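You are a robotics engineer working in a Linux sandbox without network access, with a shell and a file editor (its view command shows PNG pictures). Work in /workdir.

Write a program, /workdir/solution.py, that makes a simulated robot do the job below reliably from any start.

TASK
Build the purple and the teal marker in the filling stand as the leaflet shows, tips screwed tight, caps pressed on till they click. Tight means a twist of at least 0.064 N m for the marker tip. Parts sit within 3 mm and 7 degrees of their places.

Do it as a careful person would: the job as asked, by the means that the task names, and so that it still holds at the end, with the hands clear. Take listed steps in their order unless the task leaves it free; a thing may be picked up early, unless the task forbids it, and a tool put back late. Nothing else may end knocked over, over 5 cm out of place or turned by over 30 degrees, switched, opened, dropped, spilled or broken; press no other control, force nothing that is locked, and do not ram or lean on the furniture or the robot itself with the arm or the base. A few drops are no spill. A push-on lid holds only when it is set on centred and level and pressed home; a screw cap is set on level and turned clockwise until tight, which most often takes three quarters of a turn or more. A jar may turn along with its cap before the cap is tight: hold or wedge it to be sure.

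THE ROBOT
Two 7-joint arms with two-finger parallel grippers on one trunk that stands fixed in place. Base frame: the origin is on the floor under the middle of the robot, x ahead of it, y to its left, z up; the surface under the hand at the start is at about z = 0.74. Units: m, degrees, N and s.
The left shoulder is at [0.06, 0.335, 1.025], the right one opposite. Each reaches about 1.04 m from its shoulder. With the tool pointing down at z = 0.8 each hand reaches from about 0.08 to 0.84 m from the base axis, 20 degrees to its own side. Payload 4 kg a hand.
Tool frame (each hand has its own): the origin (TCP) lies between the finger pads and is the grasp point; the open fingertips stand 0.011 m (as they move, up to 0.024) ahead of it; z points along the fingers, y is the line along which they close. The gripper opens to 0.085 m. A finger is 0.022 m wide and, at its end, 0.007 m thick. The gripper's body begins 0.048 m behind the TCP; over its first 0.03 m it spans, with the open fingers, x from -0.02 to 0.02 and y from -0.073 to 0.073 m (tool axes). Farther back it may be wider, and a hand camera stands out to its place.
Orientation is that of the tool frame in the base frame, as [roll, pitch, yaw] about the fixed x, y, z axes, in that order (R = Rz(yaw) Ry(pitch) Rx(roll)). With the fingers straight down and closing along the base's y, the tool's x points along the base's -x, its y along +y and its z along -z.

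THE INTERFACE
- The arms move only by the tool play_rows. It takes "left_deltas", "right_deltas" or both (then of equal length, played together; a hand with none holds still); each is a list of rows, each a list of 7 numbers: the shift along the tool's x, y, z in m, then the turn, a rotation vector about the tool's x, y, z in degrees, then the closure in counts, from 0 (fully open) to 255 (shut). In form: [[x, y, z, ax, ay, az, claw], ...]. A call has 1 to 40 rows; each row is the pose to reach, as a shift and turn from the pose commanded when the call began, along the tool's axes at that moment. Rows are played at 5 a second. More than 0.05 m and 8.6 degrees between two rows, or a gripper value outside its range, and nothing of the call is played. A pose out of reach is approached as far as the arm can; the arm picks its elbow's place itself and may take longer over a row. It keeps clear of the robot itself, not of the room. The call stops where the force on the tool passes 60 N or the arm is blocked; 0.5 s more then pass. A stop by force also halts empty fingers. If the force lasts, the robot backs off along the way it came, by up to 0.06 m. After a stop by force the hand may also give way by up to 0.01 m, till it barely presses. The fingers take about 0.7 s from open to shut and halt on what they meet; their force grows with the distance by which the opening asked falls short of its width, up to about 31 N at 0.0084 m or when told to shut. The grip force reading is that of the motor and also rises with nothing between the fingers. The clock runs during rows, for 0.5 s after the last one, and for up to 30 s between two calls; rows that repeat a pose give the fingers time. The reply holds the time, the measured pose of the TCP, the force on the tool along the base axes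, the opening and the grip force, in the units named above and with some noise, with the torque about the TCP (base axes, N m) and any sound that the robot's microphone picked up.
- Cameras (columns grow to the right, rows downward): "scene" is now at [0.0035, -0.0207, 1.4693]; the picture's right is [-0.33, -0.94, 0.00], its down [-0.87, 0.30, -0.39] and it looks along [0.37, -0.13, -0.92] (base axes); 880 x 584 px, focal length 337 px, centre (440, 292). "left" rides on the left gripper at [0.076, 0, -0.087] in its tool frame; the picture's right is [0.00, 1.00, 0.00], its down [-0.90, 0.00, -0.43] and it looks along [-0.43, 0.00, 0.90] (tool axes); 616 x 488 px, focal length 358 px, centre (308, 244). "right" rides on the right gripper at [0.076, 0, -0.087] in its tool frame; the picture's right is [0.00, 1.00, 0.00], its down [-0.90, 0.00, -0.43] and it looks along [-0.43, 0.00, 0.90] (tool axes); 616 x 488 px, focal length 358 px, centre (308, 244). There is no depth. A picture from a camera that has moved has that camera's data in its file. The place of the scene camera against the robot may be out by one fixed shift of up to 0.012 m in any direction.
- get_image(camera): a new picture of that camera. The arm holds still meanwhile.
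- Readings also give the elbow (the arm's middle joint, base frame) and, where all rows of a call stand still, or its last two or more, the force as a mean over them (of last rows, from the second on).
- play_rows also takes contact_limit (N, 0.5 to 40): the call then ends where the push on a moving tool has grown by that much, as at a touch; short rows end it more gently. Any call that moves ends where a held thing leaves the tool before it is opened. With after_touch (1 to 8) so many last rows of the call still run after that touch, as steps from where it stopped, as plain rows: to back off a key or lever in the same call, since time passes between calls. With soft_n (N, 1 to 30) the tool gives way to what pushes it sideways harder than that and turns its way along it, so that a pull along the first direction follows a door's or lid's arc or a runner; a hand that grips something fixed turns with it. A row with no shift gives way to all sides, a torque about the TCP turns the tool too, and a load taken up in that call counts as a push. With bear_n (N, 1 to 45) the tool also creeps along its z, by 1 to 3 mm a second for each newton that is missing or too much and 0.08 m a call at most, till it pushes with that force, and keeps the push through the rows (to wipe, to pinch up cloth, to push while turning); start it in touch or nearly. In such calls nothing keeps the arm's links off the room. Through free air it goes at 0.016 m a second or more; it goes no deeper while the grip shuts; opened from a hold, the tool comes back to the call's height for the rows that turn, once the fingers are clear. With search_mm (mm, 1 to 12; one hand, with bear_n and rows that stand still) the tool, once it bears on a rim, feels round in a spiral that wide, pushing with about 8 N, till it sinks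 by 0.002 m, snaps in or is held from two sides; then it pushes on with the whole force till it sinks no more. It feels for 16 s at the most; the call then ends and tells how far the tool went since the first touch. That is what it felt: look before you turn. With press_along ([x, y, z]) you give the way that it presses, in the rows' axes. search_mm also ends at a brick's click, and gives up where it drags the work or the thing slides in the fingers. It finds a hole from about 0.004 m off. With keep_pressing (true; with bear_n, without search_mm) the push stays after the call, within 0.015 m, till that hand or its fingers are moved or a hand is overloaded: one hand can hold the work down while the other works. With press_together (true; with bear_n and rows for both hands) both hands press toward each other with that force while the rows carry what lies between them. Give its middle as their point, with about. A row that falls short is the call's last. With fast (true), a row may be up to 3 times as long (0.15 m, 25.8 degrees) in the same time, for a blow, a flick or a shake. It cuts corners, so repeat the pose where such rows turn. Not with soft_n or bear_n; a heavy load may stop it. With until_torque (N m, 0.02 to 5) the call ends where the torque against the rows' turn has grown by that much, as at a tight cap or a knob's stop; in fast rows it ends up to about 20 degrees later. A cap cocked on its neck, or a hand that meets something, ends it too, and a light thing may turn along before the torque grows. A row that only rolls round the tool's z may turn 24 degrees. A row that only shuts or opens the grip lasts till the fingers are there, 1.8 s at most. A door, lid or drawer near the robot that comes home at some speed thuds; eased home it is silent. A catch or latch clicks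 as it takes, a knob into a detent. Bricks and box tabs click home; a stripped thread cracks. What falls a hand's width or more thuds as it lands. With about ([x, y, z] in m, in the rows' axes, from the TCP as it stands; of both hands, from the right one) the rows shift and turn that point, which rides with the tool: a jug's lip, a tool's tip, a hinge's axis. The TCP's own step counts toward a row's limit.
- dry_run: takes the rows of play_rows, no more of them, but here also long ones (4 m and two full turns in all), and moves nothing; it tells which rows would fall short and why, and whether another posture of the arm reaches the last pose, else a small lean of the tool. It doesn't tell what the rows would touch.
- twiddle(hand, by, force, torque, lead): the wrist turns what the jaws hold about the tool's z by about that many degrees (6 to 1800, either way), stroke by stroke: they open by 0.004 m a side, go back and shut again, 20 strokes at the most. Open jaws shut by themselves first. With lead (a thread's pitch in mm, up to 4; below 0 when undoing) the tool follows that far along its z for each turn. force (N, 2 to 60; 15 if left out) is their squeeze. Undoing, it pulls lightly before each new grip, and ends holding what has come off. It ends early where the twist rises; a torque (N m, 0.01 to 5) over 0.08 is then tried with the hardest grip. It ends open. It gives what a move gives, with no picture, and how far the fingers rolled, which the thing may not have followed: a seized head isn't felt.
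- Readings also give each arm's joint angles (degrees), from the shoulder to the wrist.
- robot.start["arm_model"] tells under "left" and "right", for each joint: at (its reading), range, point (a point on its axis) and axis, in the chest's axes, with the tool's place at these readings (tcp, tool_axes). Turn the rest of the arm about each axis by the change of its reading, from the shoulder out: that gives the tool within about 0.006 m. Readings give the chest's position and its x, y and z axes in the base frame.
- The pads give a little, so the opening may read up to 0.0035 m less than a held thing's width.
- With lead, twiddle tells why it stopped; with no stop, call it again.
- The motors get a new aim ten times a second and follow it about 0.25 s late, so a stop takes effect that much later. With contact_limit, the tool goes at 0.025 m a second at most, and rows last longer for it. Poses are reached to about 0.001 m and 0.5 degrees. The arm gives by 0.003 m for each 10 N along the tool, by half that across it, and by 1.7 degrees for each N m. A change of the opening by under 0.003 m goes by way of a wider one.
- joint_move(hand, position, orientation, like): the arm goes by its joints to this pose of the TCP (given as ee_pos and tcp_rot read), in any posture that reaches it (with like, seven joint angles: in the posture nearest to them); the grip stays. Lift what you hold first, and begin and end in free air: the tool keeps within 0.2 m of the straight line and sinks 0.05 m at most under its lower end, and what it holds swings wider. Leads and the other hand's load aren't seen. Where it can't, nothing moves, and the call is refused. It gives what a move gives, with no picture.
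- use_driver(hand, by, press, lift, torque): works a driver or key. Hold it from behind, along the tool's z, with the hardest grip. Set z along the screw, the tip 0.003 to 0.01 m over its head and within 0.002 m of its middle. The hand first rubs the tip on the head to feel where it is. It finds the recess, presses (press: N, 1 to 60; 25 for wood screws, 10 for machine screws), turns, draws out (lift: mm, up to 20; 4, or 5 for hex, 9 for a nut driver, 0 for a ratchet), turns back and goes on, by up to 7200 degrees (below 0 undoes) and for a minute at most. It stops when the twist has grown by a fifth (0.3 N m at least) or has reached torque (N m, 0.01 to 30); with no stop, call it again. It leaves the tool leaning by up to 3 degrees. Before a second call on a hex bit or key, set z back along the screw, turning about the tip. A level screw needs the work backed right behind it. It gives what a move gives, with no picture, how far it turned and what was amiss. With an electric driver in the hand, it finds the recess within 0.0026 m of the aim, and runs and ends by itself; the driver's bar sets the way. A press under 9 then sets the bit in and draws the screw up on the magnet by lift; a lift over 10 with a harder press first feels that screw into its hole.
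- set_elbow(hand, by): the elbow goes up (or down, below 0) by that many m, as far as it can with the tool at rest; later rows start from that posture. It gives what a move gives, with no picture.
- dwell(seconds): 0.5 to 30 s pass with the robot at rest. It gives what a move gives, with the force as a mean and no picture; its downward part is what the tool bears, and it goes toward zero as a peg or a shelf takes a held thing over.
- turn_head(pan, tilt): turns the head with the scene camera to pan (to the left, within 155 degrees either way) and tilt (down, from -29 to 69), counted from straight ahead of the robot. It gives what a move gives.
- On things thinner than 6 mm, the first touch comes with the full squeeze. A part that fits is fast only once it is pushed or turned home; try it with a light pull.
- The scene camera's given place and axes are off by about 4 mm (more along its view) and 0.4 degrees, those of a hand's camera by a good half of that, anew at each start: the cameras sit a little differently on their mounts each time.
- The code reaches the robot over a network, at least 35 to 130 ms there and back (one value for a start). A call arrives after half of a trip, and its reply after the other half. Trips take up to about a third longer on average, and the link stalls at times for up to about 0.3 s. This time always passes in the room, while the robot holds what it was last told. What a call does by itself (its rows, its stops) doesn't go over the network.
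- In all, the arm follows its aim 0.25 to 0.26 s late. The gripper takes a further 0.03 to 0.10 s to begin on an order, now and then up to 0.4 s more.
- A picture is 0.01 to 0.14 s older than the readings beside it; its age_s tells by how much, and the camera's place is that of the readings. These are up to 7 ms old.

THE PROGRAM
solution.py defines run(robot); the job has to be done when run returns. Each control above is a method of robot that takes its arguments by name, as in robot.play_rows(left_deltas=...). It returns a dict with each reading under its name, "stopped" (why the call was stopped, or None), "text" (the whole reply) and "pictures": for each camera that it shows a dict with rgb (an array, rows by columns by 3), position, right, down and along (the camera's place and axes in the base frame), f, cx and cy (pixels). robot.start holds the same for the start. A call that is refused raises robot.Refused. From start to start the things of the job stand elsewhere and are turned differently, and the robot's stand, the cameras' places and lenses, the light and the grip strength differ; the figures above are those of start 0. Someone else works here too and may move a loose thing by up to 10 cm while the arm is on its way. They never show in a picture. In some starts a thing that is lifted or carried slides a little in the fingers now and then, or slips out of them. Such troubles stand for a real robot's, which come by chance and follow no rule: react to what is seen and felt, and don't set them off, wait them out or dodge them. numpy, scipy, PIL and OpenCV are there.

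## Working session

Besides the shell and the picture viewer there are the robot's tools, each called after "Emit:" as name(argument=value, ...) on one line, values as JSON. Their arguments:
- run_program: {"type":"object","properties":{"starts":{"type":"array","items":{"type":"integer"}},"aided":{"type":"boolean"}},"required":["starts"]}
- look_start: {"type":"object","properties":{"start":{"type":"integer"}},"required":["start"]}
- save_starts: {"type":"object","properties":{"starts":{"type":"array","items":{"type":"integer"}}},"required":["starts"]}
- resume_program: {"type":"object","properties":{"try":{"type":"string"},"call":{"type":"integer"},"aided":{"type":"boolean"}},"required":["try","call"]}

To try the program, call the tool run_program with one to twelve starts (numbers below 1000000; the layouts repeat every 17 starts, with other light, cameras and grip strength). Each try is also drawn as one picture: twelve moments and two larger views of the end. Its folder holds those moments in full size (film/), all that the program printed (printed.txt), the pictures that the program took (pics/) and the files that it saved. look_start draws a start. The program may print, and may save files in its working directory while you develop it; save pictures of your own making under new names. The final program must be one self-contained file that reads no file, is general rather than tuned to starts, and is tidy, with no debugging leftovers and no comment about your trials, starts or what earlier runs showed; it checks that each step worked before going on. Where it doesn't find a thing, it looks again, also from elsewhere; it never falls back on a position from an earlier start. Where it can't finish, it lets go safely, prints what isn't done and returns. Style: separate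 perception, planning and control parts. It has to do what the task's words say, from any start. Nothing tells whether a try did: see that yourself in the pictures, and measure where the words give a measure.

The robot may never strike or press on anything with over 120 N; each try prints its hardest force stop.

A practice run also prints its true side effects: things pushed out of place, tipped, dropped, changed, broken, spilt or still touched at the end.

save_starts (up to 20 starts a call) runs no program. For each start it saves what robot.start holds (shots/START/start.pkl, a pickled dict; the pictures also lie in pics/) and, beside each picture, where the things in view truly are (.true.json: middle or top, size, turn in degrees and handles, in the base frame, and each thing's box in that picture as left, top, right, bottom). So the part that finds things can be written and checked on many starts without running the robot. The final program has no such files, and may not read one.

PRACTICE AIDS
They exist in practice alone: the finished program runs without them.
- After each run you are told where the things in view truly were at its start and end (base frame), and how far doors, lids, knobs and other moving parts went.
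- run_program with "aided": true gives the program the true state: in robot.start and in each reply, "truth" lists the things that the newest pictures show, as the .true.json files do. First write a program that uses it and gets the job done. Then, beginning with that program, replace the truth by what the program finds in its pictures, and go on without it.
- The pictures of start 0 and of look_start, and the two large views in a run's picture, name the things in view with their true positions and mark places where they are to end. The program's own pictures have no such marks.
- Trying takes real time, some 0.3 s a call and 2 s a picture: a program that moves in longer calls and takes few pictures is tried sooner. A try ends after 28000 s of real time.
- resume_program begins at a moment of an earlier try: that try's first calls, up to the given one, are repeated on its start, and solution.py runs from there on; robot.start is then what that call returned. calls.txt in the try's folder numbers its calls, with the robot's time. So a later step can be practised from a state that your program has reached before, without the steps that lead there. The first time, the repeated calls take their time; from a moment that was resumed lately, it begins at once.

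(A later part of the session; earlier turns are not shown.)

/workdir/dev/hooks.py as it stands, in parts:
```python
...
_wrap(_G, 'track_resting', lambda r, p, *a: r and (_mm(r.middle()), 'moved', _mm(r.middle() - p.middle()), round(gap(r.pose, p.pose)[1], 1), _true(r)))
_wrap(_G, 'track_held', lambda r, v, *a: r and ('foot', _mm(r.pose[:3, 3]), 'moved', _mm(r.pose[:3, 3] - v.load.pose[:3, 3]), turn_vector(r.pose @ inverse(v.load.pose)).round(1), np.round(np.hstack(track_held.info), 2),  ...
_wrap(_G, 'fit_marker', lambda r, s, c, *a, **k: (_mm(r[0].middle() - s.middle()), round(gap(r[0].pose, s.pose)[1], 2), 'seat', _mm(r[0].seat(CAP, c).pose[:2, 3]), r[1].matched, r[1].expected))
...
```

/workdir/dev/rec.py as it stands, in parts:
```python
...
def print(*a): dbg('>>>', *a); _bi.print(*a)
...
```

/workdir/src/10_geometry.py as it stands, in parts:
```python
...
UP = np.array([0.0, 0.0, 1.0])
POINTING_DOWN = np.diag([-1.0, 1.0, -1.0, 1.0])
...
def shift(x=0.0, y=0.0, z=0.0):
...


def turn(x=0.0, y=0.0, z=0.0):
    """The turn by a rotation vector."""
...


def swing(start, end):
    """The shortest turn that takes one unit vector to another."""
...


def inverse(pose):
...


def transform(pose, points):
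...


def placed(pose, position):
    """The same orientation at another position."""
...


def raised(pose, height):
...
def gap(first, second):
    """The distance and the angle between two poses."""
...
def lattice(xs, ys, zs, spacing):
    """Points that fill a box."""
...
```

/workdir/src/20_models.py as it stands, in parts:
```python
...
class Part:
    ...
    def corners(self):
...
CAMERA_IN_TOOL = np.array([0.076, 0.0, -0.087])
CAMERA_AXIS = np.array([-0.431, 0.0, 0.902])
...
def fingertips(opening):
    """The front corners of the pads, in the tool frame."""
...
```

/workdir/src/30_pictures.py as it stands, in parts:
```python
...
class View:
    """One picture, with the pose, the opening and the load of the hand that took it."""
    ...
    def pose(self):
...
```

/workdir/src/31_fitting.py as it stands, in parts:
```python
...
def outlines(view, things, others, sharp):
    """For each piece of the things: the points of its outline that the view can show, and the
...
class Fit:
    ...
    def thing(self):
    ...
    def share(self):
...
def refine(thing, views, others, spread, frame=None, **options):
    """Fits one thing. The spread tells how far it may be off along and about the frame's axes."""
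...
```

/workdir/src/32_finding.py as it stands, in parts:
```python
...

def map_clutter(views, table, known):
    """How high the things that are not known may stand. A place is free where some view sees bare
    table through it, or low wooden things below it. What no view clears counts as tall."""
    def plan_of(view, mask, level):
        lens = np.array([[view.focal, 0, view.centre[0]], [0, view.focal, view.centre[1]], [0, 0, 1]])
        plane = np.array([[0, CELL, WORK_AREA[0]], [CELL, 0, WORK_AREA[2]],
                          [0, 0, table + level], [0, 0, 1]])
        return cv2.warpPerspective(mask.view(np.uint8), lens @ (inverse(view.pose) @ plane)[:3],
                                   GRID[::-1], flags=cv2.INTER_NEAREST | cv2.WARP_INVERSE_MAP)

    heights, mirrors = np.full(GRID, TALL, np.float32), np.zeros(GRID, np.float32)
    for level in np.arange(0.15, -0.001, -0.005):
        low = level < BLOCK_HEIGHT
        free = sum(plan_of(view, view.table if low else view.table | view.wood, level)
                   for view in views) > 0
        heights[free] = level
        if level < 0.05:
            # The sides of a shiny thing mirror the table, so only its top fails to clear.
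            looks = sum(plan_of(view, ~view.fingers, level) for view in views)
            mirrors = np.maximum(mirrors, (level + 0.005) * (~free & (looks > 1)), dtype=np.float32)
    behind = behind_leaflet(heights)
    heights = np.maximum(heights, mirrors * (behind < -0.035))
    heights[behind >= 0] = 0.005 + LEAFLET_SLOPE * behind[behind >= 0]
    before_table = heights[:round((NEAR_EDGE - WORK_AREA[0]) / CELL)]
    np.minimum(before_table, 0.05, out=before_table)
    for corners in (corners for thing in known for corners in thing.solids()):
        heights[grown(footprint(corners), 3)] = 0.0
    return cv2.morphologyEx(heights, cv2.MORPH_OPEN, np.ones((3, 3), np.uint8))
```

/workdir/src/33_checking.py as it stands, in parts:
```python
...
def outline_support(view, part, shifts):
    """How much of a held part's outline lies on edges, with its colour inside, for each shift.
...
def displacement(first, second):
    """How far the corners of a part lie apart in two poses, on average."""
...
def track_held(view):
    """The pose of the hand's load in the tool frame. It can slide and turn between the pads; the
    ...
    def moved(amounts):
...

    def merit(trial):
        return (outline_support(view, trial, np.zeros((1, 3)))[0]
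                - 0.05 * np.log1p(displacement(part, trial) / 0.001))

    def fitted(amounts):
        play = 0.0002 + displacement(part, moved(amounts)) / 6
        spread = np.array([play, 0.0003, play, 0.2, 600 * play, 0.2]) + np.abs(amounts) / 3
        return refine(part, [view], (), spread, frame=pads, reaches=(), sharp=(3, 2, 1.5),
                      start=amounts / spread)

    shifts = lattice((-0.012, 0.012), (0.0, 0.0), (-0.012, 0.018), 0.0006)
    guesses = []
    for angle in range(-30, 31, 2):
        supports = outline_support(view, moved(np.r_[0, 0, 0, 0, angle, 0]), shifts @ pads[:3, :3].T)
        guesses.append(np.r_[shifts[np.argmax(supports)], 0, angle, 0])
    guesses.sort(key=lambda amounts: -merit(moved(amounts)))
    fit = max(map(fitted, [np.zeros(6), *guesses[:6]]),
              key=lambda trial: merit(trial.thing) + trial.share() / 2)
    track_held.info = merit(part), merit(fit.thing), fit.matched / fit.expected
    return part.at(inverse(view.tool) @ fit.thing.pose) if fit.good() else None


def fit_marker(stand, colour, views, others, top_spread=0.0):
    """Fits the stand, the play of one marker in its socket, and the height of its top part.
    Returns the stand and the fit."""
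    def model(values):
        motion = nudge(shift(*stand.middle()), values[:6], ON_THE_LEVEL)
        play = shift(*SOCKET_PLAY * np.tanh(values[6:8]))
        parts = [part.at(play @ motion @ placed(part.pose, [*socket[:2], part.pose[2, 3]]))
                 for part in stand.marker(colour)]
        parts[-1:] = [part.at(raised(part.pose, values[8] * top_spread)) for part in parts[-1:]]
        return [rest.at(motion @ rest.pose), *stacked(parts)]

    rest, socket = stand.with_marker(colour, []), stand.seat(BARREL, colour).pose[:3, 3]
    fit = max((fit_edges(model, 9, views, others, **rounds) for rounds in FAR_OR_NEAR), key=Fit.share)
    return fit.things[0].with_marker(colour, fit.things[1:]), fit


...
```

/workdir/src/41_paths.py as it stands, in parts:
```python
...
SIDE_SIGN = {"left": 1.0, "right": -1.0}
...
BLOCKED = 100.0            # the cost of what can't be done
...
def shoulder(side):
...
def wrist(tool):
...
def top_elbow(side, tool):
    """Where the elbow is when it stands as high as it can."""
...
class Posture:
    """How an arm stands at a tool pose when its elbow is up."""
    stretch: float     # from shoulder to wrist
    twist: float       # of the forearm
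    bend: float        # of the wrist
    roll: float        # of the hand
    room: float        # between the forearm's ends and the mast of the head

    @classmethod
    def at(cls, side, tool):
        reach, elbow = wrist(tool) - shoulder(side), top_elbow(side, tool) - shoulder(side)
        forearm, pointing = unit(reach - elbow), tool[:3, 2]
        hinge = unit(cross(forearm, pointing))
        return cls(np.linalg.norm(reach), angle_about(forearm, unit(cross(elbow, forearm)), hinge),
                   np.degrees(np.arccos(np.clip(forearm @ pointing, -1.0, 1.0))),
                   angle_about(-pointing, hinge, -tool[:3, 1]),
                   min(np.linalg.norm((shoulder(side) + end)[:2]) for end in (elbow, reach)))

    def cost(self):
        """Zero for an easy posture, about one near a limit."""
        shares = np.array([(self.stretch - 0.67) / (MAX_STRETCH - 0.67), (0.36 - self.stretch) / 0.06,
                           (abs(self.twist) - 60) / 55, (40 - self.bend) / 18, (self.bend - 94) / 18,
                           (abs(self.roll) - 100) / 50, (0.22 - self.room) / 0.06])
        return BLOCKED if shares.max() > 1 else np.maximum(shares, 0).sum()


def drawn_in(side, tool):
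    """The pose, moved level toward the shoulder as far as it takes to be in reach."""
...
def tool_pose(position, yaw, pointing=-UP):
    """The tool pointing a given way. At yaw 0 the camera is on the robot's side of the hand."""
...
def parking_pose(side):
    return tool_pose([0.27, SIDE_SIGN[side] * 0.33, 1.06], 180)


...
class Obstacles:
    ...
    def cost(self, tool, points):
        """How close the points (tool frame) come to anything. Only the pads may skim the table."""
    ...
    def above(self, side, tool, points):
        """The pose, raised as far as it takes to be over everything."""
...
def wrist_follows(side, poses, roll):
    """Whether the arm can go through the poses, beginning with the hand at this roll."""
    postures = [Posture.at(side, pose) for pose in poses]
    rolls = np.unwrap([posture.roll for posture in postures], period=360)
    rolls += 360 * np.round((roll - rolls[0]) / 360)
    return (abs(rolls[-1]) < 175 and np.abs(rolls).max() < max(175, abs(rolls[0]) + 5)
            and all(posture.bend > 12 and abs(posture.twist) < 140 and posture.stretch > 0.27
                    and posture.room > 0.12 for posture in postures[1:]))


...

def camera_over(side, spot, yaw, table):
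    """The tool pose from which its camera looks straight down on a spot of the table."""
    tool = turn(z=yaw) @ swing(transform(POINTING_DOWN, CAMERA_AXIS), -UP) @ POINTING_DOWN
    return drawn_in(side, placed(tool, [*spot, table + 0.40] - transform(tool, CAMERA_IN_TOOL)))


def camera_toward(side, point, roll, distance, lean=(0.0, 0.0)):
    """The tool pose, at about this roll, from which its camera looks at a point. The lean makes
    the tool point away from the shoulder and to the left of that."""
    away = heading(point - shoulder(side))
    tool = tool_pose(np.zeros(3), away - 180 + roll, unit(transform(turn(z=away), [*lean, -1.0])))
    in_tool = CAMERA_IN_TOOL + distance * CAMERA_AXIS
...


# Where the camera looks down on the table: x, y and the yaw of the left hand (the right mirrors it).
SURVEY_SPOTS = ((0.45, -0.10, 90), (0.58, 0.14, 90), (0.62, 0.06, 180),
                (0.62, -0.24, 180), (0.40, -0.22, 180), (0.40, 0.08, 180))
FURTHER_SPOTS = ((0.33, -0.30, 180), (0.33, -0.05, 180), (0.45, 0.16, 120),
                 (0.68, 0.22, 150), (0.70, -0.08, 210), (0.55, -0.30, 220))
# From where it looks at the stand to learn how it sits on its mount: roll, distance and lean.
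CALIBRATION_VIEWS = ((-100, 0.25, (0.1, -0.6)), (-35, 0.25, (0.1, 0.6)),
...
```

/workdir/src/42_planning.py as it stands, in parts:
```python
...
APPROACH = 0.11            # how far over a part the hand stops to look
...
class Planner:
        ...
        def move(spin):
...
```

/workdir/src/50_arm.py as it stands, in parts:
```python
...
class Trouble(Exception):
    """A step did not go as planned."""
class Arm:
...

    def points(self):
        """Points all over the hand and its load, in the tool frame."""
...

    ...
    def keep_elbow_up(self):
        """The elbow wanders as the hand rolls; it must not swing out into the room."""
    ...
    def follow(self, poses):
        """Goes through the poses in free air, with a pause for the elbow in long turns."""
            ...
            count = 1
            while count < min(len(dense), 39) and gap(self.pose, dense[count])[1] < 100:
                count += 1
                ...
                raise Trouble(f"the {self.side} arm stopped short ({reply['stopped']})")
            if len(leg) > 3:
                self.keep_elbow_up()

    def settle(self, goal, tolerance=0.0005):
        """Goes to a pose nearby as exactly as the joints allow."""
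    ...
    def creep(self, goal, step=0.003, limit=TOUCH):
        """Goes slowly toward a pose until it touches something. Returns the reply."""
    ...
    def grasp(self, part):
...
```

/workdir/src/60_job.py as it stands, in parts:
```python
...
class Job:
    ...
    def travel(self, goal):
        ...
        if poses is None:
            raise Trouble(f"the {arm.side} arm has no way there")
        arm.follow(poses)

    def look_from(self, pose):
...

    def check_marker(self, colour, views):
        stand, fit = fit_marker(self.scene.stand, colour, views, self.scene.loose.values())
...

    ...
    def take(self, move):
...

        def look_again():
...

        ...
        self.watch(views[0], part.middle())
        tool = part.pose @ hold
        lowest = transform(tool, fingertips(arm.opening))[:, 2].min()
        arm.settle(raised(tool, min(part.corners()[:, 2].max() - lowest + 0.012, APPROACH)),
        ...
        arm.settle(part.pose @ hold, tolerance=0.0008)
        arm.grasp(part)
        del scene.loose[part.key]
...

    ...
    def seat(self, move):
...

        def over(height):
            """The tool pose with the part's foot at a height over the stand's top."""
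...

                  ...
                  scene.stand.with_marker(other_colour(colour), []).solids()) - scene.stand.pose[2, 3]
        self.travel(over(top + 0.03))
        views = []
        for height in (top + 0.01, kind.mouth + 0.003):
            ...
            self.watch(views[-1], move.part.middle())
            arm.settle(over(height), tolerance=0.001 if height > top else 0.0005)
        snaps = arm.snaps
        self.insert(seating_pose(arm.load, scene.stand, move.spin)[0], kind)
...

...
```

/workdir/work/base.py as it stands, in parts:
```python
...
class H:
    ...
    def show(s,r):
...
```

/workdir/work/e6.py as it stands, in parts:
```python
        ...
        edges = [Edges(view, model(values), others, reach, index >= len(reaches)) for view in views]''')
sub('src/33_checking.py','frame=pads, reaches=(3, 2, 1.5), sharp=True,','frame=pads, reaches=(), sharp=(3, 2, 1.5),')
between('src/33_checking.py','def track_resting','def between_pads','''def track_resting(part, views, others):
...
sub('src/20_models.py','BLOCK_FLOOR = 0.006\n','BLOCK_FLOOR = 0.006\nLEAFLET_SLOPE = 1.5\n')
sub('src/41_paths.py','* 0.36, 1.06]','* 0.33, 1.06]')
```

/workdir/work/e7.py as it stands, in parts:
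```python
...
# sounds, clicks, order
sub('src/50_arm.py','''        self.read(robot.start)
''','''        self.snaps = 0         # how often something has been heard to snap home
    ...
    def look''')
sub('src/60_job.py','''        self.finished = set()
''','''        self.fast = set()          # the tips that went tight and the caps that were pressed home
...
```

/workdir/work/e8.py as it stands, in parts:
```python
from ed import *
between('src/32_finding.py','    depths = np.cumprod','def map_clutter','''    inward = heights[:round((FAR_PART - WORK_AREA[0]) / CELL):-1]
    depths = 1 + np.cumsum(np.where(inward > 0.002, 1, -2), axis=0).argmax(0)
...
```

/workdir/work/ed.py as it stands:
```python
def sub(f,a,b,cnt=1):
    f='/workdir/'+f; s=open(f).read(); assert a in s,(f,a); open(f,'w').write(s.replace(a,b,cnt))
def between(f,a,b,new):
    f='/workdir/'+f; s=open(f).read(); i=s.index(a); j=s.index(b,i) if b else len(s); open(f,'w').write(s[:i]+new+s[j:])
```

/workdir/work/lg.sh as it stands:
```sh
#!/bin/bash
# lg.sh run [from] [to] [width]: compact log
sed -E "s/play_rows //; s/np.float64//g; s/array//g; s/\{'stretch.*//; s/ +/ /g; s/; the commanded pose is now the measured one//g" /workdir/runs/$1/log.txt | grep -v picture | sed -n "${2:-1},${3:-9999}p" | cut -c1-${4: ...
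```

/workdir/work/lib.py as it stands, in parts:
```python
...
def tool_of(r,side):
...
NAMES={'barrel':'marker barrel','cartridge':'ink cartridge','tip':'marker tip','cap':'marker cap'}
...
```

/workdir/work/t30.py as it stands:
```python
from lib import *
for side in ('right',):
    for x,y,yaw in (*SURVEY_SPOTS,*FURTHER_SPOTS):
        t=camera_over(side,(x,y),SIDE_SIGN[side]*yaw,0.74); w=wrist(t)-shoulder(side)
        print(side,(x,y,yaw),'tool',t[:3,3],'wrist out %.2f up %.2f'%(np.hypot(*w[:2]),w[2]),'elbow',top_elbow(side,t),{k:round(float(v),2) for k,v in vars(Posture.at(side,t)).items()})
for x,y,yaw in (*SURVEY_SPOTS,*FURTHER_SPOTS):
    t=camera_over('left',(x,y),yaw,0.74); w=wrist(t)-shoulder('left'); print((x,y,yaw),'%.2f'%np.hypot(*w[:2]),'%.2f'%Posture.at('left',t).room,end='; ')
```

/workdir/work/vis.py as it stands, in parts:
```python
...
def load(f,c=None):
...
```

```bash
cd /workdir/work && cat > e9.py <<'EOF'
from ed import *
# 1 track_held
between('src/33_checking.py','    def merit(trial):\n        return (outline_support','def fit_marker','''    def merit(trial):
        slide = 1000 * displacement(part, trial)
        return outline_support(view, trial, np.zeros((1, 3)))[0] - 0.1 * np.log1p(slide) - 0.01 * slide

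    def fitted(amounts):
        play = 0.0003 + displacement(part, moved(amounts)) / 4
        spread = np.array([play, 0.0003, play, 0.2, 1000 * play, 0.2])
        return refine(part, [view], (), spread, frame=pads, reaches=(), sharp=(3, 2, 1.5),
                      start=amounts / spread)

    shifts = lattice((-0.012, 0.012), (0.0, 0.0), (-0.012, 0.018), 0.0006)
    guesses = []
    for angle in range(-30, 31, 2):
        supports = outline_support(view, moved(np.r_[0, 0, 0, 0, angle, 0]), shifts @ pads[:3, :3].T)
        guesses.append(np.r_[shifts[np.argmax(supports)], 0, angle, 0])
    guesses.sort(key=lambda amounts: -merit(moved(amounts)))
    fits = [fitted(amounts) for amounts in (np.zeros(6), *guesses[:6])]
    best = max((fit for fit in fits if fit.share() >= 0.4), default=None,
               key=lambda fit: merit(fit.thing) + fit.share() / 2 + 0.05 * (fit is fits[0]))
    return best and part.at(inverse(view.tool) @ best.thing.pose)


def visibility(view, stand, colour):
    """How many points of the outline of one marker and its patch a view can show."""
    return sum(len(points) for piece, points, _ in outlines(view, [stand], (), sharp=False)
               if piece.colour == colour)


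''')
sub('dev/hooks.py'," np.round(np.hstack(track_held.info), 2),","")
# 2 clutter
sub('src/32_finding.py','''    return cv2.morphologyEx(heights, cv2.MORPH_OPEN, np.ones((3, 3), np.uint8))
''','''    return without_specks(heights)
''')
sub('src/32_finding.py','''def map_clutter(''','''def without_specks(heights):
    """Narrow gaps between known things are hard to see into; nothing stands in them."""
    heights = cv2.morphologyEx(heights, cv2.MORPH_OPEN, np.ones((3, 3), np.uint8))
    taken = (heights > 0).view(np.uint8)
    labels = cv2.connectedComponents(taken)[1]
    return heights * np.isin(labels, labels[cv2.erode(taken, np.ones((5, 5), np.uint8)) > 0])


def map_clutter(''')
# 7 posture
sub('src/41_paths.py','''    room: float        # between the forearm's ends and the mast of the head
''','''    room: float        # between the forearm's ends and the mast of the head
    flare: float       # how far those ends stand out sideways beyond the shoulder
    lead: float        # how far the wrist is from standing right over the shoulder
''')
sub('src/41_paths.py','''                   min(np.linalg.norm((shoulder(side) + end)[:2]) for end in (elbow, reach)))
''','''                   min(np.linalg.norm((shoulder(side) + end)[:2]) for end in (elbow, reach)),
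                   max(SIDE_SIGN[side] * end[1] for end in (elbow, reach)), np.linalg.norm(reach[:2]))
''')
sub('src/41_paths.py','''(0.22 - self.room) / 0.06])''','''(0.22 - self.room) / 0.06,
                           (self.flare - 0.03) / 0.045, (0.25 - self.lead) / 0.06])''')
sub('src/41_paths.py','''                    and posture.room > 0.12 for posture in postures[1:]))''','''                    and posture.room > 0.12 and posture.flare < 0.08 and posture.lead > 0.16
                    for posture in postures[1:]))''')
sub('src/50_arm.py','gap(self.pose, dense[count])[1] < 100','gap(self.pose, dense[count])[1] < 55')
sub('src/50_arm.py','''    def points(self):''','''    def preview(self, tool):
        """A view that only tells what would be hidden at a tool pose."""
        return View(self.robot.start["pictures"][self.side], self.camera, tool, self.opening, self.load)

    def points(self):''')
EOF
python e9.py && cat > t31.py <<'EOF'
from lib import *
import pickle
# elbow / wrist extremes in past runs, and how the elbow's offset from the top relates to the roll
for run in sorted(glob.glob('/workdir/runs/01[56]*')):
    log=pickle.load(open(run+'/log.pkl','rb')); rows=[]
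    for i,(n,k,r) in enumerate(log):
        if 'right_elbow' in r:
            t=tool_of(r,'right'); p=Posture.at('right',t)
            rows.append((i,r['right_elbow'][1],top_elbow('right',t)[1],wrist(t)[1],p.lead,p.flare,r['left_elbow'][1]))
    R=np.array(rows); j=R[:,1].argmin()
    print(run[-10:],'min elbow y',R[j],'min lead %.2f'%R[:,4].min(),'max flare %.2f'%R[:,5].max(),'left max %.2f'%R[:,6].max())
EOF
python t31.py; python t30.py | cut -c1-250; grep -l slipped ../runs/01[56]*/log.txt
```

```text
015_start0 min elbow y [71.    -0.461 -0.338 -0.329  0.205  0.003  0.313] min lead 0.20 max flare 0.04 left max 0.42
015_start1 min elbow y [220.     -0.391  -0.378  -0.221   0.208   0.043   0.293] min lead 0.21 max flare 0.04 left max 0.38
016_start2 min elbow y [ 1.    -0.455 -0.307 -0.247  0.433 -0.028  0.336] min lead 0.21 max flare 0.04 left max 0.34
016_start3 min elbow y [95.    -0.4   -0.376 -0.218  0.212  0.041  0.276] min lead 0.21 max flare 0.06 left max 0.41
016_start4 min elbow y [86.    -0.39  -0.377 -0.221  0.209  0.042  0.255] min lead 0.21 max flare 0.04 left max 0.44
016_start5 min elbow y [216.     -0.553  -0.433  -0.279   0.114   0.098   0.343] min lead 0.11 max flare 0.10 left max 0.38
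016_start6 min elbow y [119.     -0.446  -0.286  -0.246   0.509  -0.049   0.296] min lead 0.21 max flare 0.04 left max 0.37
016_start7 min elbow y [90.    -0.407 -0.272 -0.219  0.494 -0.063  0.295] min lead 0.21 max flare 0.04 left max 0.36
right (0.45, -0.1, 90) tool [ 0.45  -0.131  1.029] wrist out 0.40 up 0.28 elbow [ 0.166 -0.316  1.432] {'stretch': 0.49, 'twist': 27.95, 'bend': 64.87, 'roll': 91.4, 'room': 0.36, 'flare': -0.02, 'lead': 0.4}
right (0.58, 0.14, 90) tool [0.58  0.109 1.029] wrist out 0.61 up 0.28 elbow [ 0.311 -0.185  1.328] {'stretch': 0.67, 'twist': 22.66, 'bend': 73.92, 'roll': 63.12, 'room': 0.36, 'flare': -0.15, 'lead': 0.61}
right (0.62, 0.06, 180) tool [0.589 0.06  1.029] wrist out 0.56 up 0.28 elbow [ 0.236 -0.159  1.364] {'stretch': 0.63, 'twist': -20.07, 'bend': 62.65, 'roll': -51.56, 'room': 0.28, 'flare': -0.18, 'lead': 0.56}
right (0.62, -0.24, 180) tool [ 0.589 -0.24   1.029] wrist out 0.41 up 0.28 elbow [ 0.173 -0.308  1.429] {'stretch': 0.5, 'twist': -8.53, 'bend': 42.77, 'roll': -18.52, 'room': 0.35, 'flare': -0.03, 'lead': 0.41}
right (0.4, -0.22, 180) tool [ 0.369 -0.22   1.029] wrist out 0.21 up 0.28 elbow [-0.004 -0.377  1.439] {'stretch': 0.35, 'twist': -19.4, 'bend': 45.39, 'roll': -44.52, 'room': 0.32, 'flare': 0.04, 'lead': 0.21}
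right (0.4, 0.08, 180) tool [0.369 0.08  1.029] wrist out 0.45 up 0.28 elbow [ 0.12  -0.192  1.416] {'stretch': 0.53, 'twist': -26.68, 'bend': 62.18, 'roll': -78.12, 'room': 0.23, 'flare': -0.14, 'lead': 0.45}
right (0.33, -0.3, 180) tool [ 0.299 -0.3    1.029] wrist out 0.11 up 0.28 elbow [-0.12  -0.395  1.401] {'stretch': 0.3, 'twist': -10.38, 'bend': 49.01, 'roll': -23.55, 'room': 0.34, 'flare': 0.06, 'lead': 0.11}
right (0.33, -0.05, 180) tool [ 0.299 -0.05   1.029] wrist out 0.30 up 0.28 elbow [ 0.067 -0.315  1.445] {'stretch': 0.42, 'twist': -28.42, 'bend': 58.17, 'roll': -83.66, 'room': 0.17, 'flare': -0.02, 'lead': 0.3}
right (0.45, 0.16, 120) tool [0.434 0.133 1.029] wrist out 0.47 up 0.28 elbow [ 0.172 -0.207  1.41 ] {'stretch': 0.55, 'twist': 6.61, 'bend': 46.25, 'roll': 14.64, 'room': 0.27, 'flare': -0.13, 'lead': 0.47}
right (0.68, 0.22, 150) tool [0.646 0.197 1.029] wrist out 0.66 up 0.28 elbow [ 0.31  -0.087  1.256] {'stretch': 0.72, 'twist': -6.51, 'bend': 74.95, 'roll': -15.03, 'room': 0.32, 'flare': -0.25, 'lead': 0.66}
right (0.7, -0.08, 210) tool [ 0.673 -0.064  1.029] wrist out 0.60 up 0.28 elbow [ 0.298 -0.174  1.332] {'stretch': 0.66, 'twist': -23.66, 'bend': 75.19, 'roll': -68.16, 'room': 0.34, 'flare': -0.16, 'lead': 0.6}
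right (0.55, -0.3, 220) tool [ 0.526 -0.28   1.029] wrist out 0.39 up 0.28 elbow [ 0.155 -0.298  1.433] {'stretch': 0.48, 'twist': -26.87, 'bend': 56.68, 'roll': -74.17, 'room': 0.34, 'flare': -0.04, 'lead': 0.39}
(0.45, -0.1, 90) 0.47 0.31; (0.58, 0.14, 90) 0.52 0.42; (0.62, 0.06, 180) 0.48 0.31; (0.62, -0.24, 180) 0.66 0.26; (0.4, -0.22, 180) 0.58 0.16; (0.4, 0.08, 180) 0.31 0.25; (0.33, -0.3, 180) 0.64 0.11; (0.33, -0.05, 180) 0.40 0.17; (0.45, 0.16, 120) 0
../runs/015_start1/log.txt
../runs/016_start3/log.txt
../runs/016_start5/log.txt
```

```bash
cd /workdir && work/lg.sh 016_start2 1 8 230; grep -n -B3 -A1 "slipped" runs/01[56]*/log.txt | sed -E "s/play_rows //; s/ +/ /g" | cut -c1-260; grep -A1 -B2 "#71 " runs/015_start0/log.txt | cut -c1-260
```

```text
 #1 t=3.6 l 15 [0.3463, 0.2461, 1.0709] [-179.8, 0.0, -83.1] F [-0.2, -0.3, 0.3] w 0.0851 J [-9, -1, -25, 103, 0, 78, 68] E [0.05, 0.34, 1.45] 
 #2 t=7.0 l 14 [0.27, 0.3293, 1.0602] [179.9, 0.1, 0.0] F [0.0, -0.4, -0.3] w 0.0851 J [-26, -14, -19, 115, -5, 79, 9] E [-0.04, 0.29, 1.44] 
== survey purple barrel
 #3 t=10.9 r 16 [0.4503, -0.1311, 1.0283] [180.0, -25.5, 89.9] F [-0.1, -0.6, 0.1] w 0.0853 J [-30, 24, -56, 97, -5, 59, 71] E [0.2, -0.42, 1.41] 
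 #4 set_elbow t=12.3 r 0 {'hand': 'right', 'by': 0.02744704988888568} [0.4503, -0.131, 1.0283] [180.0, -25.5, 90.0] F [-0.3, -0.1, -1.0] w 0.0853 J [-20, 19, -39, 98, -14, 61, 79] E [0.18, -0.38, 1.42] 
 #6 t=15.1 r 10 [0.5791, 0.1091, 1.0285] [180.0, -25.5, 90.0] F [0.4, -0.2, 0.4] w 0.0853 J [19, 46, -30, 50, 1, 71, 52] E [0.35, -0.24, 1.32] 
 #8 t=19.0 r 16 [0.5894, 0.06, 1.0297] [-179.7, -25.8, 0.0] F [1.5, -0.2, 0.2] w 0.0853 J [48, 36, 8, 65, 14, 61, -48] E [0.23, -0.15, 1.37] 
 #10 t=21.9 r 11 [0.5876, -0.2403, 1.029] [179.8, -25.4, 0.0] F [0.3, -0.5, -0.4] w 0.0853 J [18, 16, 6, 97, 5, 43, -15] E [0.17, -0.3, 1.43] 
runs/015_start1/log.txt-312-== seat cost 0.0 right teal tip tool [496.2 106.2 860.4] yaw 125 tilt 12 lean -12 spin 120 lying False {'stretch': 0.63, 'twist': 13.38, 'bend': 65.66, 'roll': -88.43}
runs/015_start1/log.txt-313- #207 t=485.7 r 11 [0.4949, 0.1076, 0.9128] [179.5, 11.9, -54.6] F [0.4, -0.1, -0.8] w 0.0 J [45, 48, 12, 60, -22, 75, -85] E [0.28, -0.11, 1.31] stopped in row 11 (right hand): the held thing left the tool; the commanded pose is no
runs/015_start1/log.txt-314- #208 dwell t=486.8 r 0 {'seconds': 0.5} [0.4947, 0.1074, 0.9124] [179.4, 11.9, -54.6] F [-0.5, 0.6, 0.2] w 0.0 J [45, 48, 12, 60, -22, 75, -84] E [0.28, -0.11, 1.31] 
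runs/015_start1/log.txt:315:>>> teal tip: it slipped out of the fingers
runs/015_start1/log.txt-316- #209 t=487.9 r 2 [0.4947, 0.1073, 0.9125] [179.4, 11.9, -54.6] F [-0.8, 0.9, -0.1] w 0.0118 J [45, 48, 12, 60, -22, 75, -84] E [0.28, -0.11, 1.31] 
--
runs/016_start3/log.txt-108-== lay cost 10.1 right purple barrel tool [ 449.2 -221.7 767. ] yaw -135 tilt 0 lean 90 spin None lying True {'stretch': 0.41, 'twist': -0.0, 'bend': 27.52, 'roll': 28.77, 'room': 0.41}
runs/016_start3/log.txt-109- #83 t=158.0 r 10 [0.4494, -0.2221, 0.8766] [-179.8, -0.1, 44.9] F [0.3, 0.0, -1.0] w 0.0 J [18, 25, 4, 109, -3, 46, 33] E [0.23, -0.28, 1.41] stopped in row 10 (right hand): the held thing left the tool; the commanded pose is now t
runs/016_start3/log.txt-110- #84 dwell t=159.1 r 0 {'seconds': 0.5} [0.4496, -0.2219, 0.8767] [-179.8, -0.1, 44.9] F [0.1, -0.5, 0.1] w 0.0 J [18, 25, 4, 109, -3, 46, 33] E [0.23, -0.28, 1.41] 
runs/016_start3/log.txt:111:>>> purple barrel: it slipped out of the fingers
runs/016_start3/log.txt-112- #85 t=160.3 r 2 [0.4495, -0.222, 0.8767] [-179.8, -0.1, 44.9] F [0.0, -0.2, -0.6] w 0.012 J [18, 25, 4, 109, -3, 46, 33] E [0.23, -0.28, 1.41] 
--
runs/016_start5/log.txt-121- #94 picture right
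runs/016_start5/log.txt-122- #95 t=213.2 r 11 [0.5886, -0.2401, 1.0297] [179.8, -25.6, 0.0] F [0.0, -0.2, -0.2] w 0.0001 J [38, 17, 33, 98, -8, 43, -3] E [0.16, -0.26, 1.43] ['heard: thud']
runs/016_start5/log.txt-123- #96 dwell t=214.3 r 0 {'seconds': 0.5} [0.5887, -0.2399, 1.0296] [179.8, -25.5, 0.0] F [0.1, 0.5, -0.3] w 0.0001 J [38, 17, 33, 98, -8, 43, -3] E [0.16, -0.26, 1.43] 
runs/016_start5/log.txt:124:>>> teal barrel: it slipped out of the fingers
runs/016_start5/log.txt-125- #97 t=215.5 r 2 [0.5887, -0.24, 1.0296] [179.8, -25.5, 0.0] F [0.4, 0.7, 0.3] w 0.012 J [38, 17, 33, 98, -8, 43, -3] E [0.16, -0.26, 1.43] 
* measure_top (0.2s) ('over seat', np.float64(-0.5), 'TRUE-EST [ 0.  -0.3  1. ] tilt 0/0')
== take cost 7.3 left purple barrel tool [487.7 -16.3 767.7] yaw -172 tilt 35 lean 55 spin None lying True {'stretch': 0.69, 'twist': -20.06, 'bend': 94.25, 'roll': 32.87}
  #71 play_rows t=160.0 r 21  [0.2657, -0.3294, 1.0609] [180.0, -0.2, -0.1] F [0.1, 0.8, 0.6] w 0.0853 J [57, -22, 37, 117, 13, 81, -24] E [-0.02, -0.46, 1.42]  
  #72 set_elbow t=161.7 r 0 {'hand': 'right', 'by': 0.026890481042477703} [0.2657, -0.3293, 1.0608] [180.0, -0.2, -0.1] F [0.1, -0.6, -0.3] w 0.0853 J [30, -16, 21, 116, 6, 79, -11] E [-0.04, -0.39, 1.43]  
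```

```bash
cd /workdir/work && cat > t32.py <<'EOF'
from lib import *
for x,y in ((0.43,-0.22),(0.36,-0.25),(0.40,-0.28),(0.36,-0.05),(0.36,0.1),(0.45,0.16),(0.68,0.22),(0.70,-0.08),(0.55,-0.30),(0.68,-0.3)):
    out=[]
    for yaw in range(60,301,30):
        c=[Posture.at(s,camera_over(s,(x,y),SIDE_SIGN[s]*yaw,0.74)) for s in ('right','left')]
        out.append('%d: %s'%(yaw,'/'.join('%.1f'%min(p.cost(),9) for p in c)))
    print((x,y),' '.join(out))
for side in SIDE_SIGN:
  for x in (0.27,0.3,0.33): print(side,x,vars(Posture.at(side,tool_pose([x,SIDE_SIGN[side]*0.33,1.06],180))))
EOF
python t32.py | sed 's/np.float64//g' | cut -c1-260; sed -n 1,3p ../runs/016_start5/printed.txt; grep -h "leant" ../runs/016_start5/log.txt | sed -E 's/ +/ /g' | cut -c1-420
```

```text
(0.43, -0.22) 60: 0.6/0.1 90: 0.6/0.0 120: 0.0/0.0 150: 0.3/0.2 180: 0.2/0.8 210: 0.0/9.0 240: 0.2/9.0 270: 0.6/9.0 300: 9.0/9.0
(0.36, -0.25) 60: 1.3/0.0 90: 9.0/0.0 120: 1.0/0.0 150: 9.0/0.7 180: 9.0/9.0 210: 0.6/9.0 240: 0.3/9.0 270: 0.7/9.0 300: 9.0/9.0
(0.4, -0.28) 60: 9.0/0.5 90: 9.0/0.0 120: 9.0/0.1 150: 1.1/0.7 180: 9.0/9.0 210: 0.2/9.0 240: 0.2/9.0 270: 0.6/9.0 300: 0.9/9.0
(0.36, -0.05) 60: 0.2/0.0 90: 0.0/0.0 120: 0.0/0.0 150: 0.0/0.0 180: 0.3/0.3 210: 0.1/0.6 240: 0.5/1.3 270: 1.2/9.0 300: 9.0/9.0
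(0.36, 0.1) 60: 0.0/0.3 90: 0.0/0.0 120: 0.0/0.2 150: 0.0/0.9 180: 0.1/0.0 210: 1.0/0.1 240: 2.1/0.5 270: 9.0/0.9 300: 9.0/9.0
(0.45, 0.16) 60: 0.0/0.4 90: 0.0/0.0 120: 0.0/0.0 150: 0.0/0.0 180: 0.4/0.0 210: 0.9/0.0 240: 9.0/0.3 270: 9.0/0.7 300: 9.0/9.0
(0.68, 0.22) 60: 9.0/9.0 90: 9.0/0.7 120: 9.0/0.0 150: 9.0/0.0 180: 9.0/0.0 210: 9.0/0.0 240: 9.0/0.0 270: 9.0/9.0 300: 9.0/9.0
(0.7, -0.08) 60: 9.0/9.0 90: 0.8/9.0 120: 0.0/0.3 150: 0.0/0.0 180: 0.0/0.5 210: 0.0/9.0 240: 9.0/9.0 270: 9.0/9.0 300: 9.0/9.0
(0.55, -0.3) 60: 9.0/9.0 90: 9.0/9.0 120: 9.0/0.6 150: 0.4/0.9 180: 0.0/9.0 210: 0.0/9.0 240: 0.0/9.0 270: 0.3/9.0 300: 1.3/9.0
(0.68, -0.3) 60: 9.0/9.0 90: 9.0/9.0 120: 9.0/9.0 150: 0.4/9.0 180: 0.0/9.0 210: 0.0/9.0 240: 0.0/9.0 270: 1.5/9.0 300: 9.0/9.0
left 0.27 {'stretch': (0.40391830857241434), 'twist': (1.998055639522907e-15), 'bend': (78.1897774827114), 'roll': (1.3639275316029162), 'room': (0.33940743561608244), 'flare': (0.002322842468045816), 'lead': (0.21005951537600007)}
left 0.3 {'stretch': (0.4202975136733504), 'twist': (4.3451587902444876e-16), 'bend': (77.02734721328991), 'roll': (1.1934894239820302), 'room': (0.3364367622878798), 'flare': (0.0013794120316852343), 'lead': (0.24005207768315606)}
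left 0.33 {'stretch': (0.43812098785609455), 'twist': (-2.890001615504777e-16), 'bend': (76.32345412554795), 'roll': (1.0609116902642213), 'room': (0.3365593110510065), 'flare': (0.0006543700640076477), 'lead': (0.2700462923278155)}
right 0.27 {'stretch': (0.40391830857241434), 'twist': (-1.998055639522907e-15), 'bend': (78.1897774827114), 'roll': (-1.3639275316029302), 'room': (0.33940743561608244), 'flare': (0.002322842468045816), 'lead': (0.21005951537600007)}
right 0.3 {'stretch': (0.4202975136733504), 'twist': (-4.3451587902444876e-16), 'bend': (77.02734721328991), 'roll': (-1.193489423982044), 'room': (0.3364367622878798), 'flare': (0.0013794120316852343), 'lead': (0.24005207768315606)}
right 0.33 {'stretch': (0.43812098785609455), 'twist': (2.890001615504777e-16), 'bend': (76.32345412554795), 'roll': (-1.060911690264235), 'room': (0.3365593110510065), 'flare': (0.0006543700640076477), 'lead': (0.2700462923278155)}
teal barrel: the stand is not where it was
teal barrel: the stand is not where it was
teal barrel: it slipped out of the fingers
 #216 play_rows t=456.1 r 19 [0.2893, -0.2872, 1.1404] [178.0, -24.8, 1.3] F [-0.4, 2.3, -0.9] w 0.0851 J [76, -34, 17, 114, 32, 87, -59] E [0.01, -0.55, 1.38] stopped in row 18 (right hand): the arm was blocked (upper arm on something outside); the commanded pose is now the measured one ['the right upper arm leant on something, up to 80 N', 'hardest press of base, trunk or arm so far: 76 N', 'stops so far: 1', 'stop
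 #217 play_rows t=457.1 r 2 [0.2877, -0.2875, 1.1402] [177.9, -24.8, 1.4] F [-0.7, 1.1, -0.2] w 0.0851 J [76, -33, 17, 114, 32, 87, -59] E [0.01, -0.55, 1.38] ['the right upper arm leant on something, up to 37 N', 'hardest press of base, trunk or arm so far: 76 N', 'stops so far: 1']
 #218 play_rows t=459.5 r 9 [0.2876, -0.2883, 1.2104] [178.0, -24.8, 1.4] F [1.0, -0.2, 0.4] w 0.0851 J [76, -31, 16, 100, 31, 97, -53] E [0.01, -0.54, 1.39] ['the right upper arm leant on something, up to 7 N', 'hardest press of base, trunk or arm so far: 76 N', 'stops so far: 1']
 #226 play_rows t=475.6 r 10 [0.5013, -0.0287, 1.0374] [179.4, -25.9, 90.4] F [0.5, -0.4, 0.0] w 0.0851 J [157, -53, 88, 85, 42, 71, 27] E [0.37, -0.45, 1.28] stopped in row 6 (right hand): the arm was blocked (upper arm on something outside); the commanded pose is now the measured one ['the right upper arm leant on something, up to 34 N', 'hardest press of base, trunk or arm so far: 76 N', 'stops so far: 2', 'stoppe
 #227 play_rows t=476.6 r 2 [0.5016, -0.0291, 1.0374] [179.5, -25.9, 90.4] F [0.4, -0.1, 0.0] w 0.0851 J [157, -53, 88, 85, 42, 71, 27] E [0.37, -0.45, 1.28] ['the right upper arm leant on something, up to 9 N', 'hardest press of base, trunk or arm so far: 76 N', 'stops so far: 2']
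 #228 play_rows t=478.8 r 8 [0.502, -0.0297, 1.1063] [179.5, -25.9, 90.2] F [-0.2, 0.0, -0.2] w 0.0851 J [159, -48, 85, 75, 38, 80, 29] E [0.35, -0.43, 1.31] ['the right upper arm leant on something, up to 9 N', 'hardest press of base, trunk or arm so far: 76 N', 'stops so far: 2']
```

```bash
cd /workdir/work && cat > e10.py <<'EOF'
from ed import *
between('src/41_paths.py','def camera_over(','def camera_toward(','''def camera_over(side, spot, yaw, table):
    """The tool pose, at about this yaw, from which its camera looks straight down on a spot."""
    def pose(change):
        tool = turn(z=yaw + change) @ swing(transform(POINTING_DOWN, CAMERA_AXIS), -UP) @ POINTING_DOWN
        return drawn_in(side, placed(tool, [*spot, table + 0.40] - transform(tool, CAMERA_IN_TOOL)))

    return min(map(pose, (0, -30, 30, -60, 60, -90, 90)),
               key=lambda tool: Posture.at(side, tool).cost() >= BLOCKED)


''')
between('src/41_paths.py','SURVEY_SPOTS = ','# From where it looks','''SURVEY_SPOTS = ((0.45, -0.10, 90), (0.58, 0.14, 90), (0.62, 0.06, 180),
                (0.62, -0.24, 180), (0.43, -0.22, 180), (0.40, 0.08, 180))
FURTHER_SPOTS = ((0.36, 0.14, 120), (0.36, -0.05, 150), (0.36, -0.27, 240),
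                 (0.60, -0.32, 210), (0.70, -0.08, 150), (0.62, 0.18, 150))
''')
sub('src/41_paths.py','[0.27, SIDE_SIGN','[0.30, SIDE_SIGN')
sub('src/60_job.py','''            raise Trouble(f"the {arm.side} arm has no way there")
''','''            raise Trouble(f"the {arm.side} arm has no way there")
        arm.keep_elbow_up()
''')
sub('src/50_arm.py','''            if len(leg) > 3:
                self.keep_elbow_up()''','''            if len(leg) > 3:
                self.keep_elbow_up()''')
# take
between('src/60_job.py','''        tool = part.pose @ hold
        lowest''','''        arm.grasp(part)''','''        lowest = transform(part.pose @ hold, fingertips(arm.opening))[:, 2].min()
        hover = min(part.corners()[:, 2].max() - lowest + 0.012, APPROACH)
        arm.follow([raised(part.pose @ hold, hover)])
        part = look_again()
        arm.settle(raised(part.pose @ hold, hover), tolerance=move.play / 7)
        if arm.creep(raised(part.pose @ hold, 0.002), step=0.005)["stopped"]:
            raise Trouble("the fingers met something on the way down")
        part = look_again()
        arm.settle(part.pose @ hold, tolerance=0.0008)
''')
# seat
sub('src/60_job.py','''        self.travel(over(top + 0.03))
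''','''        self.travel(self.lookout(over(top + 0.03), colour))
''')
sub('src/60_job.py','''            arm.settle(over(height), tolerance=0.001 if height > top else 0.0005)
''','''            arm.follow([placed(arm.pose, [*over(height)[:2, 3], arm.pose[2, 3]]), over(height)])
            arm.settle(over(height), tolerance=0.001 if height > top else 0.0005)
''')
sub('src/60_job.py','''    def check_marker(self''','''    def lookout(self, tool, colour):
        """A pose near the given one from which the hand and its load leave a marker in view."""
        arm, obstacles, points = self.arm, self.obstacles(), self.arm.points()

        def merit(pose):
            if Posture.at(arm.side, pose).cost() >= BLOCKED or obstacles.cost(pose, points):
                return -1.0
            return (min(visibility(arm.preview(pose), self.scene.stand, colour), 200)
                    - 1000 * gap(tool, pose)[0])

        aside = [turn(z=way) @ shift(x=distance) for distance in (0.03, 0.06) for way in range(0, 360, 45)]
        return max([tool, *(obstacles.above(arm.side, shift(*step[:3, 3]) @ tool, points) for step in aside)],
                   key=merit)

    def check_marker(self''')
EOF
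python e10.py; cat > t33.py <<'EOF'
from lib import *
import pickle
# per-view shares in past fit_marker calls and the stand's true motion
for run in sorted(glob.glob('/workdir/runs/01[56]*')):
    log=pickle.load(open(run+'/log.pkl','rb')); tr={}
    for i,(n,k,r) in enumerate(log):
        for t in r.get('truth',[]) or []:
            if t['name'] not in NAMES.values(): tr.setdefault(t['name'],[]).append((i,*t['centre'][:2]))
    print(run[-10:],{n:(np.ptp(np.array(v)[:,1:],axis=0)*1e3).round().tolist() for n,v in tr.items()})
EOF
python t33.py; grep -h fit_marker ../runs/016*/log.txt | sed -E 's/.*array\(\[([0-9, ]*)\]\), array\(\[([0-9, ]*)\]\)\)/\1 of \2/' | tr -s ' ' | tr '\n' ';'
```

```text
015_start0 {'filling stand': [5.0, 4.0], 'communion board': [0.0, 0.0], 'communion cup': [5.0, 195.0], 'cartridge block': [0.0, 0.0], 'brass cross': [0.0, 0.0], 'flask cap': [0.0, 0.0], 'juice flask': [0.0, 0.0], 'marker leaflet': [0.0, 0.0]}
015_start1 {'filling stand': [2.0, 2.0], 'communion board': [0.0, 0.0], 'communion cup': [5.0, 195.0], 'flask cap': [0.0, 0.0], 'juice flask': [0.0, 0.0], 'cartridge block': [0.0, 0.0], 'marker leaflet': [0.0, 0.0]}
016_start2 {'filling stand': [0.0, 0.0], 'communion board': [0.0, 0.0], 'communion cup': [5.0, 195.0], 'cartridge block': [0.0, 0.0], 'flask cap': [0.0, 0.0], 'marker leaflet': [0.0, 0.0]}
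016_start3 {'filling stand': [1.0, 1.0], 'communion board': [0.0, 0.0], 'cartridge block': [0.0, 0.0], 'communion cup': [5.0, 195.0], 'flask cap': [0.0, 0.0], 'juice flask': [0.0, 0.0], 'marker leaflet': [0.0, 0.0], 'brass cross': [0.0, 0.0]}
016_start4 {'filling stand': [0.0, 0.0], 'communion board': [0.0, 0.0], 'cartridge block': [0.0, 0.0], 'communion cup': [5.0, 195.0], 'flask cap': [0.0, 0.0], 'marker leaflet': [0.0, 0.0]}
016_start5 {'filling stand': [0.0, 0.0], 'communion board': [0.0, 0.0], 'cartridge block': [0.0, 0.0], 'communion cup': [5.0, 195.0], 'flask cap': [0.0, 0.0], 'marker leaflet': [0.0, 0.0]}
016_start6 {'filling stand': [0.0, 0.0], 'communion board': [0.0, 0.0], 'cartridge block': [0.0, 0.0], 'communion cup': [5.0, 195.0], 'flask cap': [0.0, 0.0], 'juice flask': [0.0, 0.0], 'marker leaflet': [0.0, 0.0]}
016_start7 {'filling stand': [0.0, 1.0], 'communion board': [0.0, 0.0], 'communion cup': [5.0, 195.0], 'flask cap': [0.0, 0.0], 'juice flask': [0.0, 0.0], 'cartridge block': [1.0, 0.0], 'marker leaflet': [0.0, 0.0], 'brass cross': [0.0, 0.0]}
193 of 212;198, 185 of 212, 200;200, 158 of 246, 216;313 of 411;292, 284 of 410, 395;320, 217 of 411, 300;222 of 275;214, 253 of 275, 294;328, 244 of 448, 339;235 of 363;229, 289 of 363, 438;214 of 339;198, 263 of 340, 431;314, 279 of 434, 398;382 of 469;377, 393 of 469, 492;332 of 442;284, 236 of 403, 310;233 of 320;223, 215 of 320, 299;239 of 286;275, 226 of 374, 345;372 of 471;362, 371 of 471, 488;320, 251 of 395, 356;206 of 255;213, 210 of 255, 242;298, 249 of 404, 392;43 of 44;43, 46 of 44, 52;164, 162 of 233, 207;265 of 405;220, 245 of 405, 390;284, 199 of 418, 304;151 of 229;168, 168 of 228, 232;271, 157 of 376, 271;282 of 380;266, 266 of 379, 383;186 of 264;243, 160 of 325, 278;5 of 5;1 of 1;0 of 0;0 of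 0;180 of 206;170, 96 of 206, 202;174, 113 of 236, 184;93 of 93;93, 73 of 93, 80;152, 287 of 297, 416;82 of 124; 95, 106 of 127, 140;260, 162 of 374, 294;187 of 298;191, 214 of 298, 319;326, 191 of 485, 375;141 of 202;131, 134 of 203, 192;189 of 274;173, 223 of 296, 344;273 of 438;230, 285 of 439, 456;284 of 443;279, 269 of 443, 450;238 of 436;183, 254 of 329, 385;253 of 441;244, 244 of 441, 469;240, 195 of 370, 340;220 of 332;236, 238 of 331, 356;246, 229 of 379, 371;0 of 0;0 of 0;0 of 0;39 of 40;33, 44 of 40, 57;127, 179 of 271, 254;197 of 214;197, 166 of 214, 201;217, 166 of 271, 208;85 of 111; 74, 134 of 110, 159;203, 276 of 265, 355;219 of 274;168, 213 of 274, 311;312, 214 of 434, 332;268 of 377;230, 300 of 376, 418;301, 241 of 415, 341;276 of 377;279, 260 of 377, 365;295 of 420;290, 207 of 383, 303;35 of 62;33, 38 of 63, 61;188 of 254;270, 224 of 362, 325;326 of 441;331, 343 of 441, 455;276, 239 of 394, 338;311 of 412;313, 286 of 412, 373;282, 237 of 396, 366;44 of 44;34, 44 of 44, 44;148, 187 of 214, 243;109 of 140; 93, 123 of 141, 182;346, 165 of 430, 291;121 of 204;121, 112 of 204, 213;226, 263 of 344, 391;215 of 311;215, 213 of 311, 337;337, 190 of 500, 369;304 of 475;303, 354 of 474, 500;299 of 443;186, 276 of 305, 402;199 of 285;178, 153 of 289, 231;193 of 279;190, 238 of 333, 375;157 of 217;143, 175 of 215, 251;245, 186 of 378, 352;337 of 539;336, 376 of 539, 588;256, 238 of 351, 385;
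```

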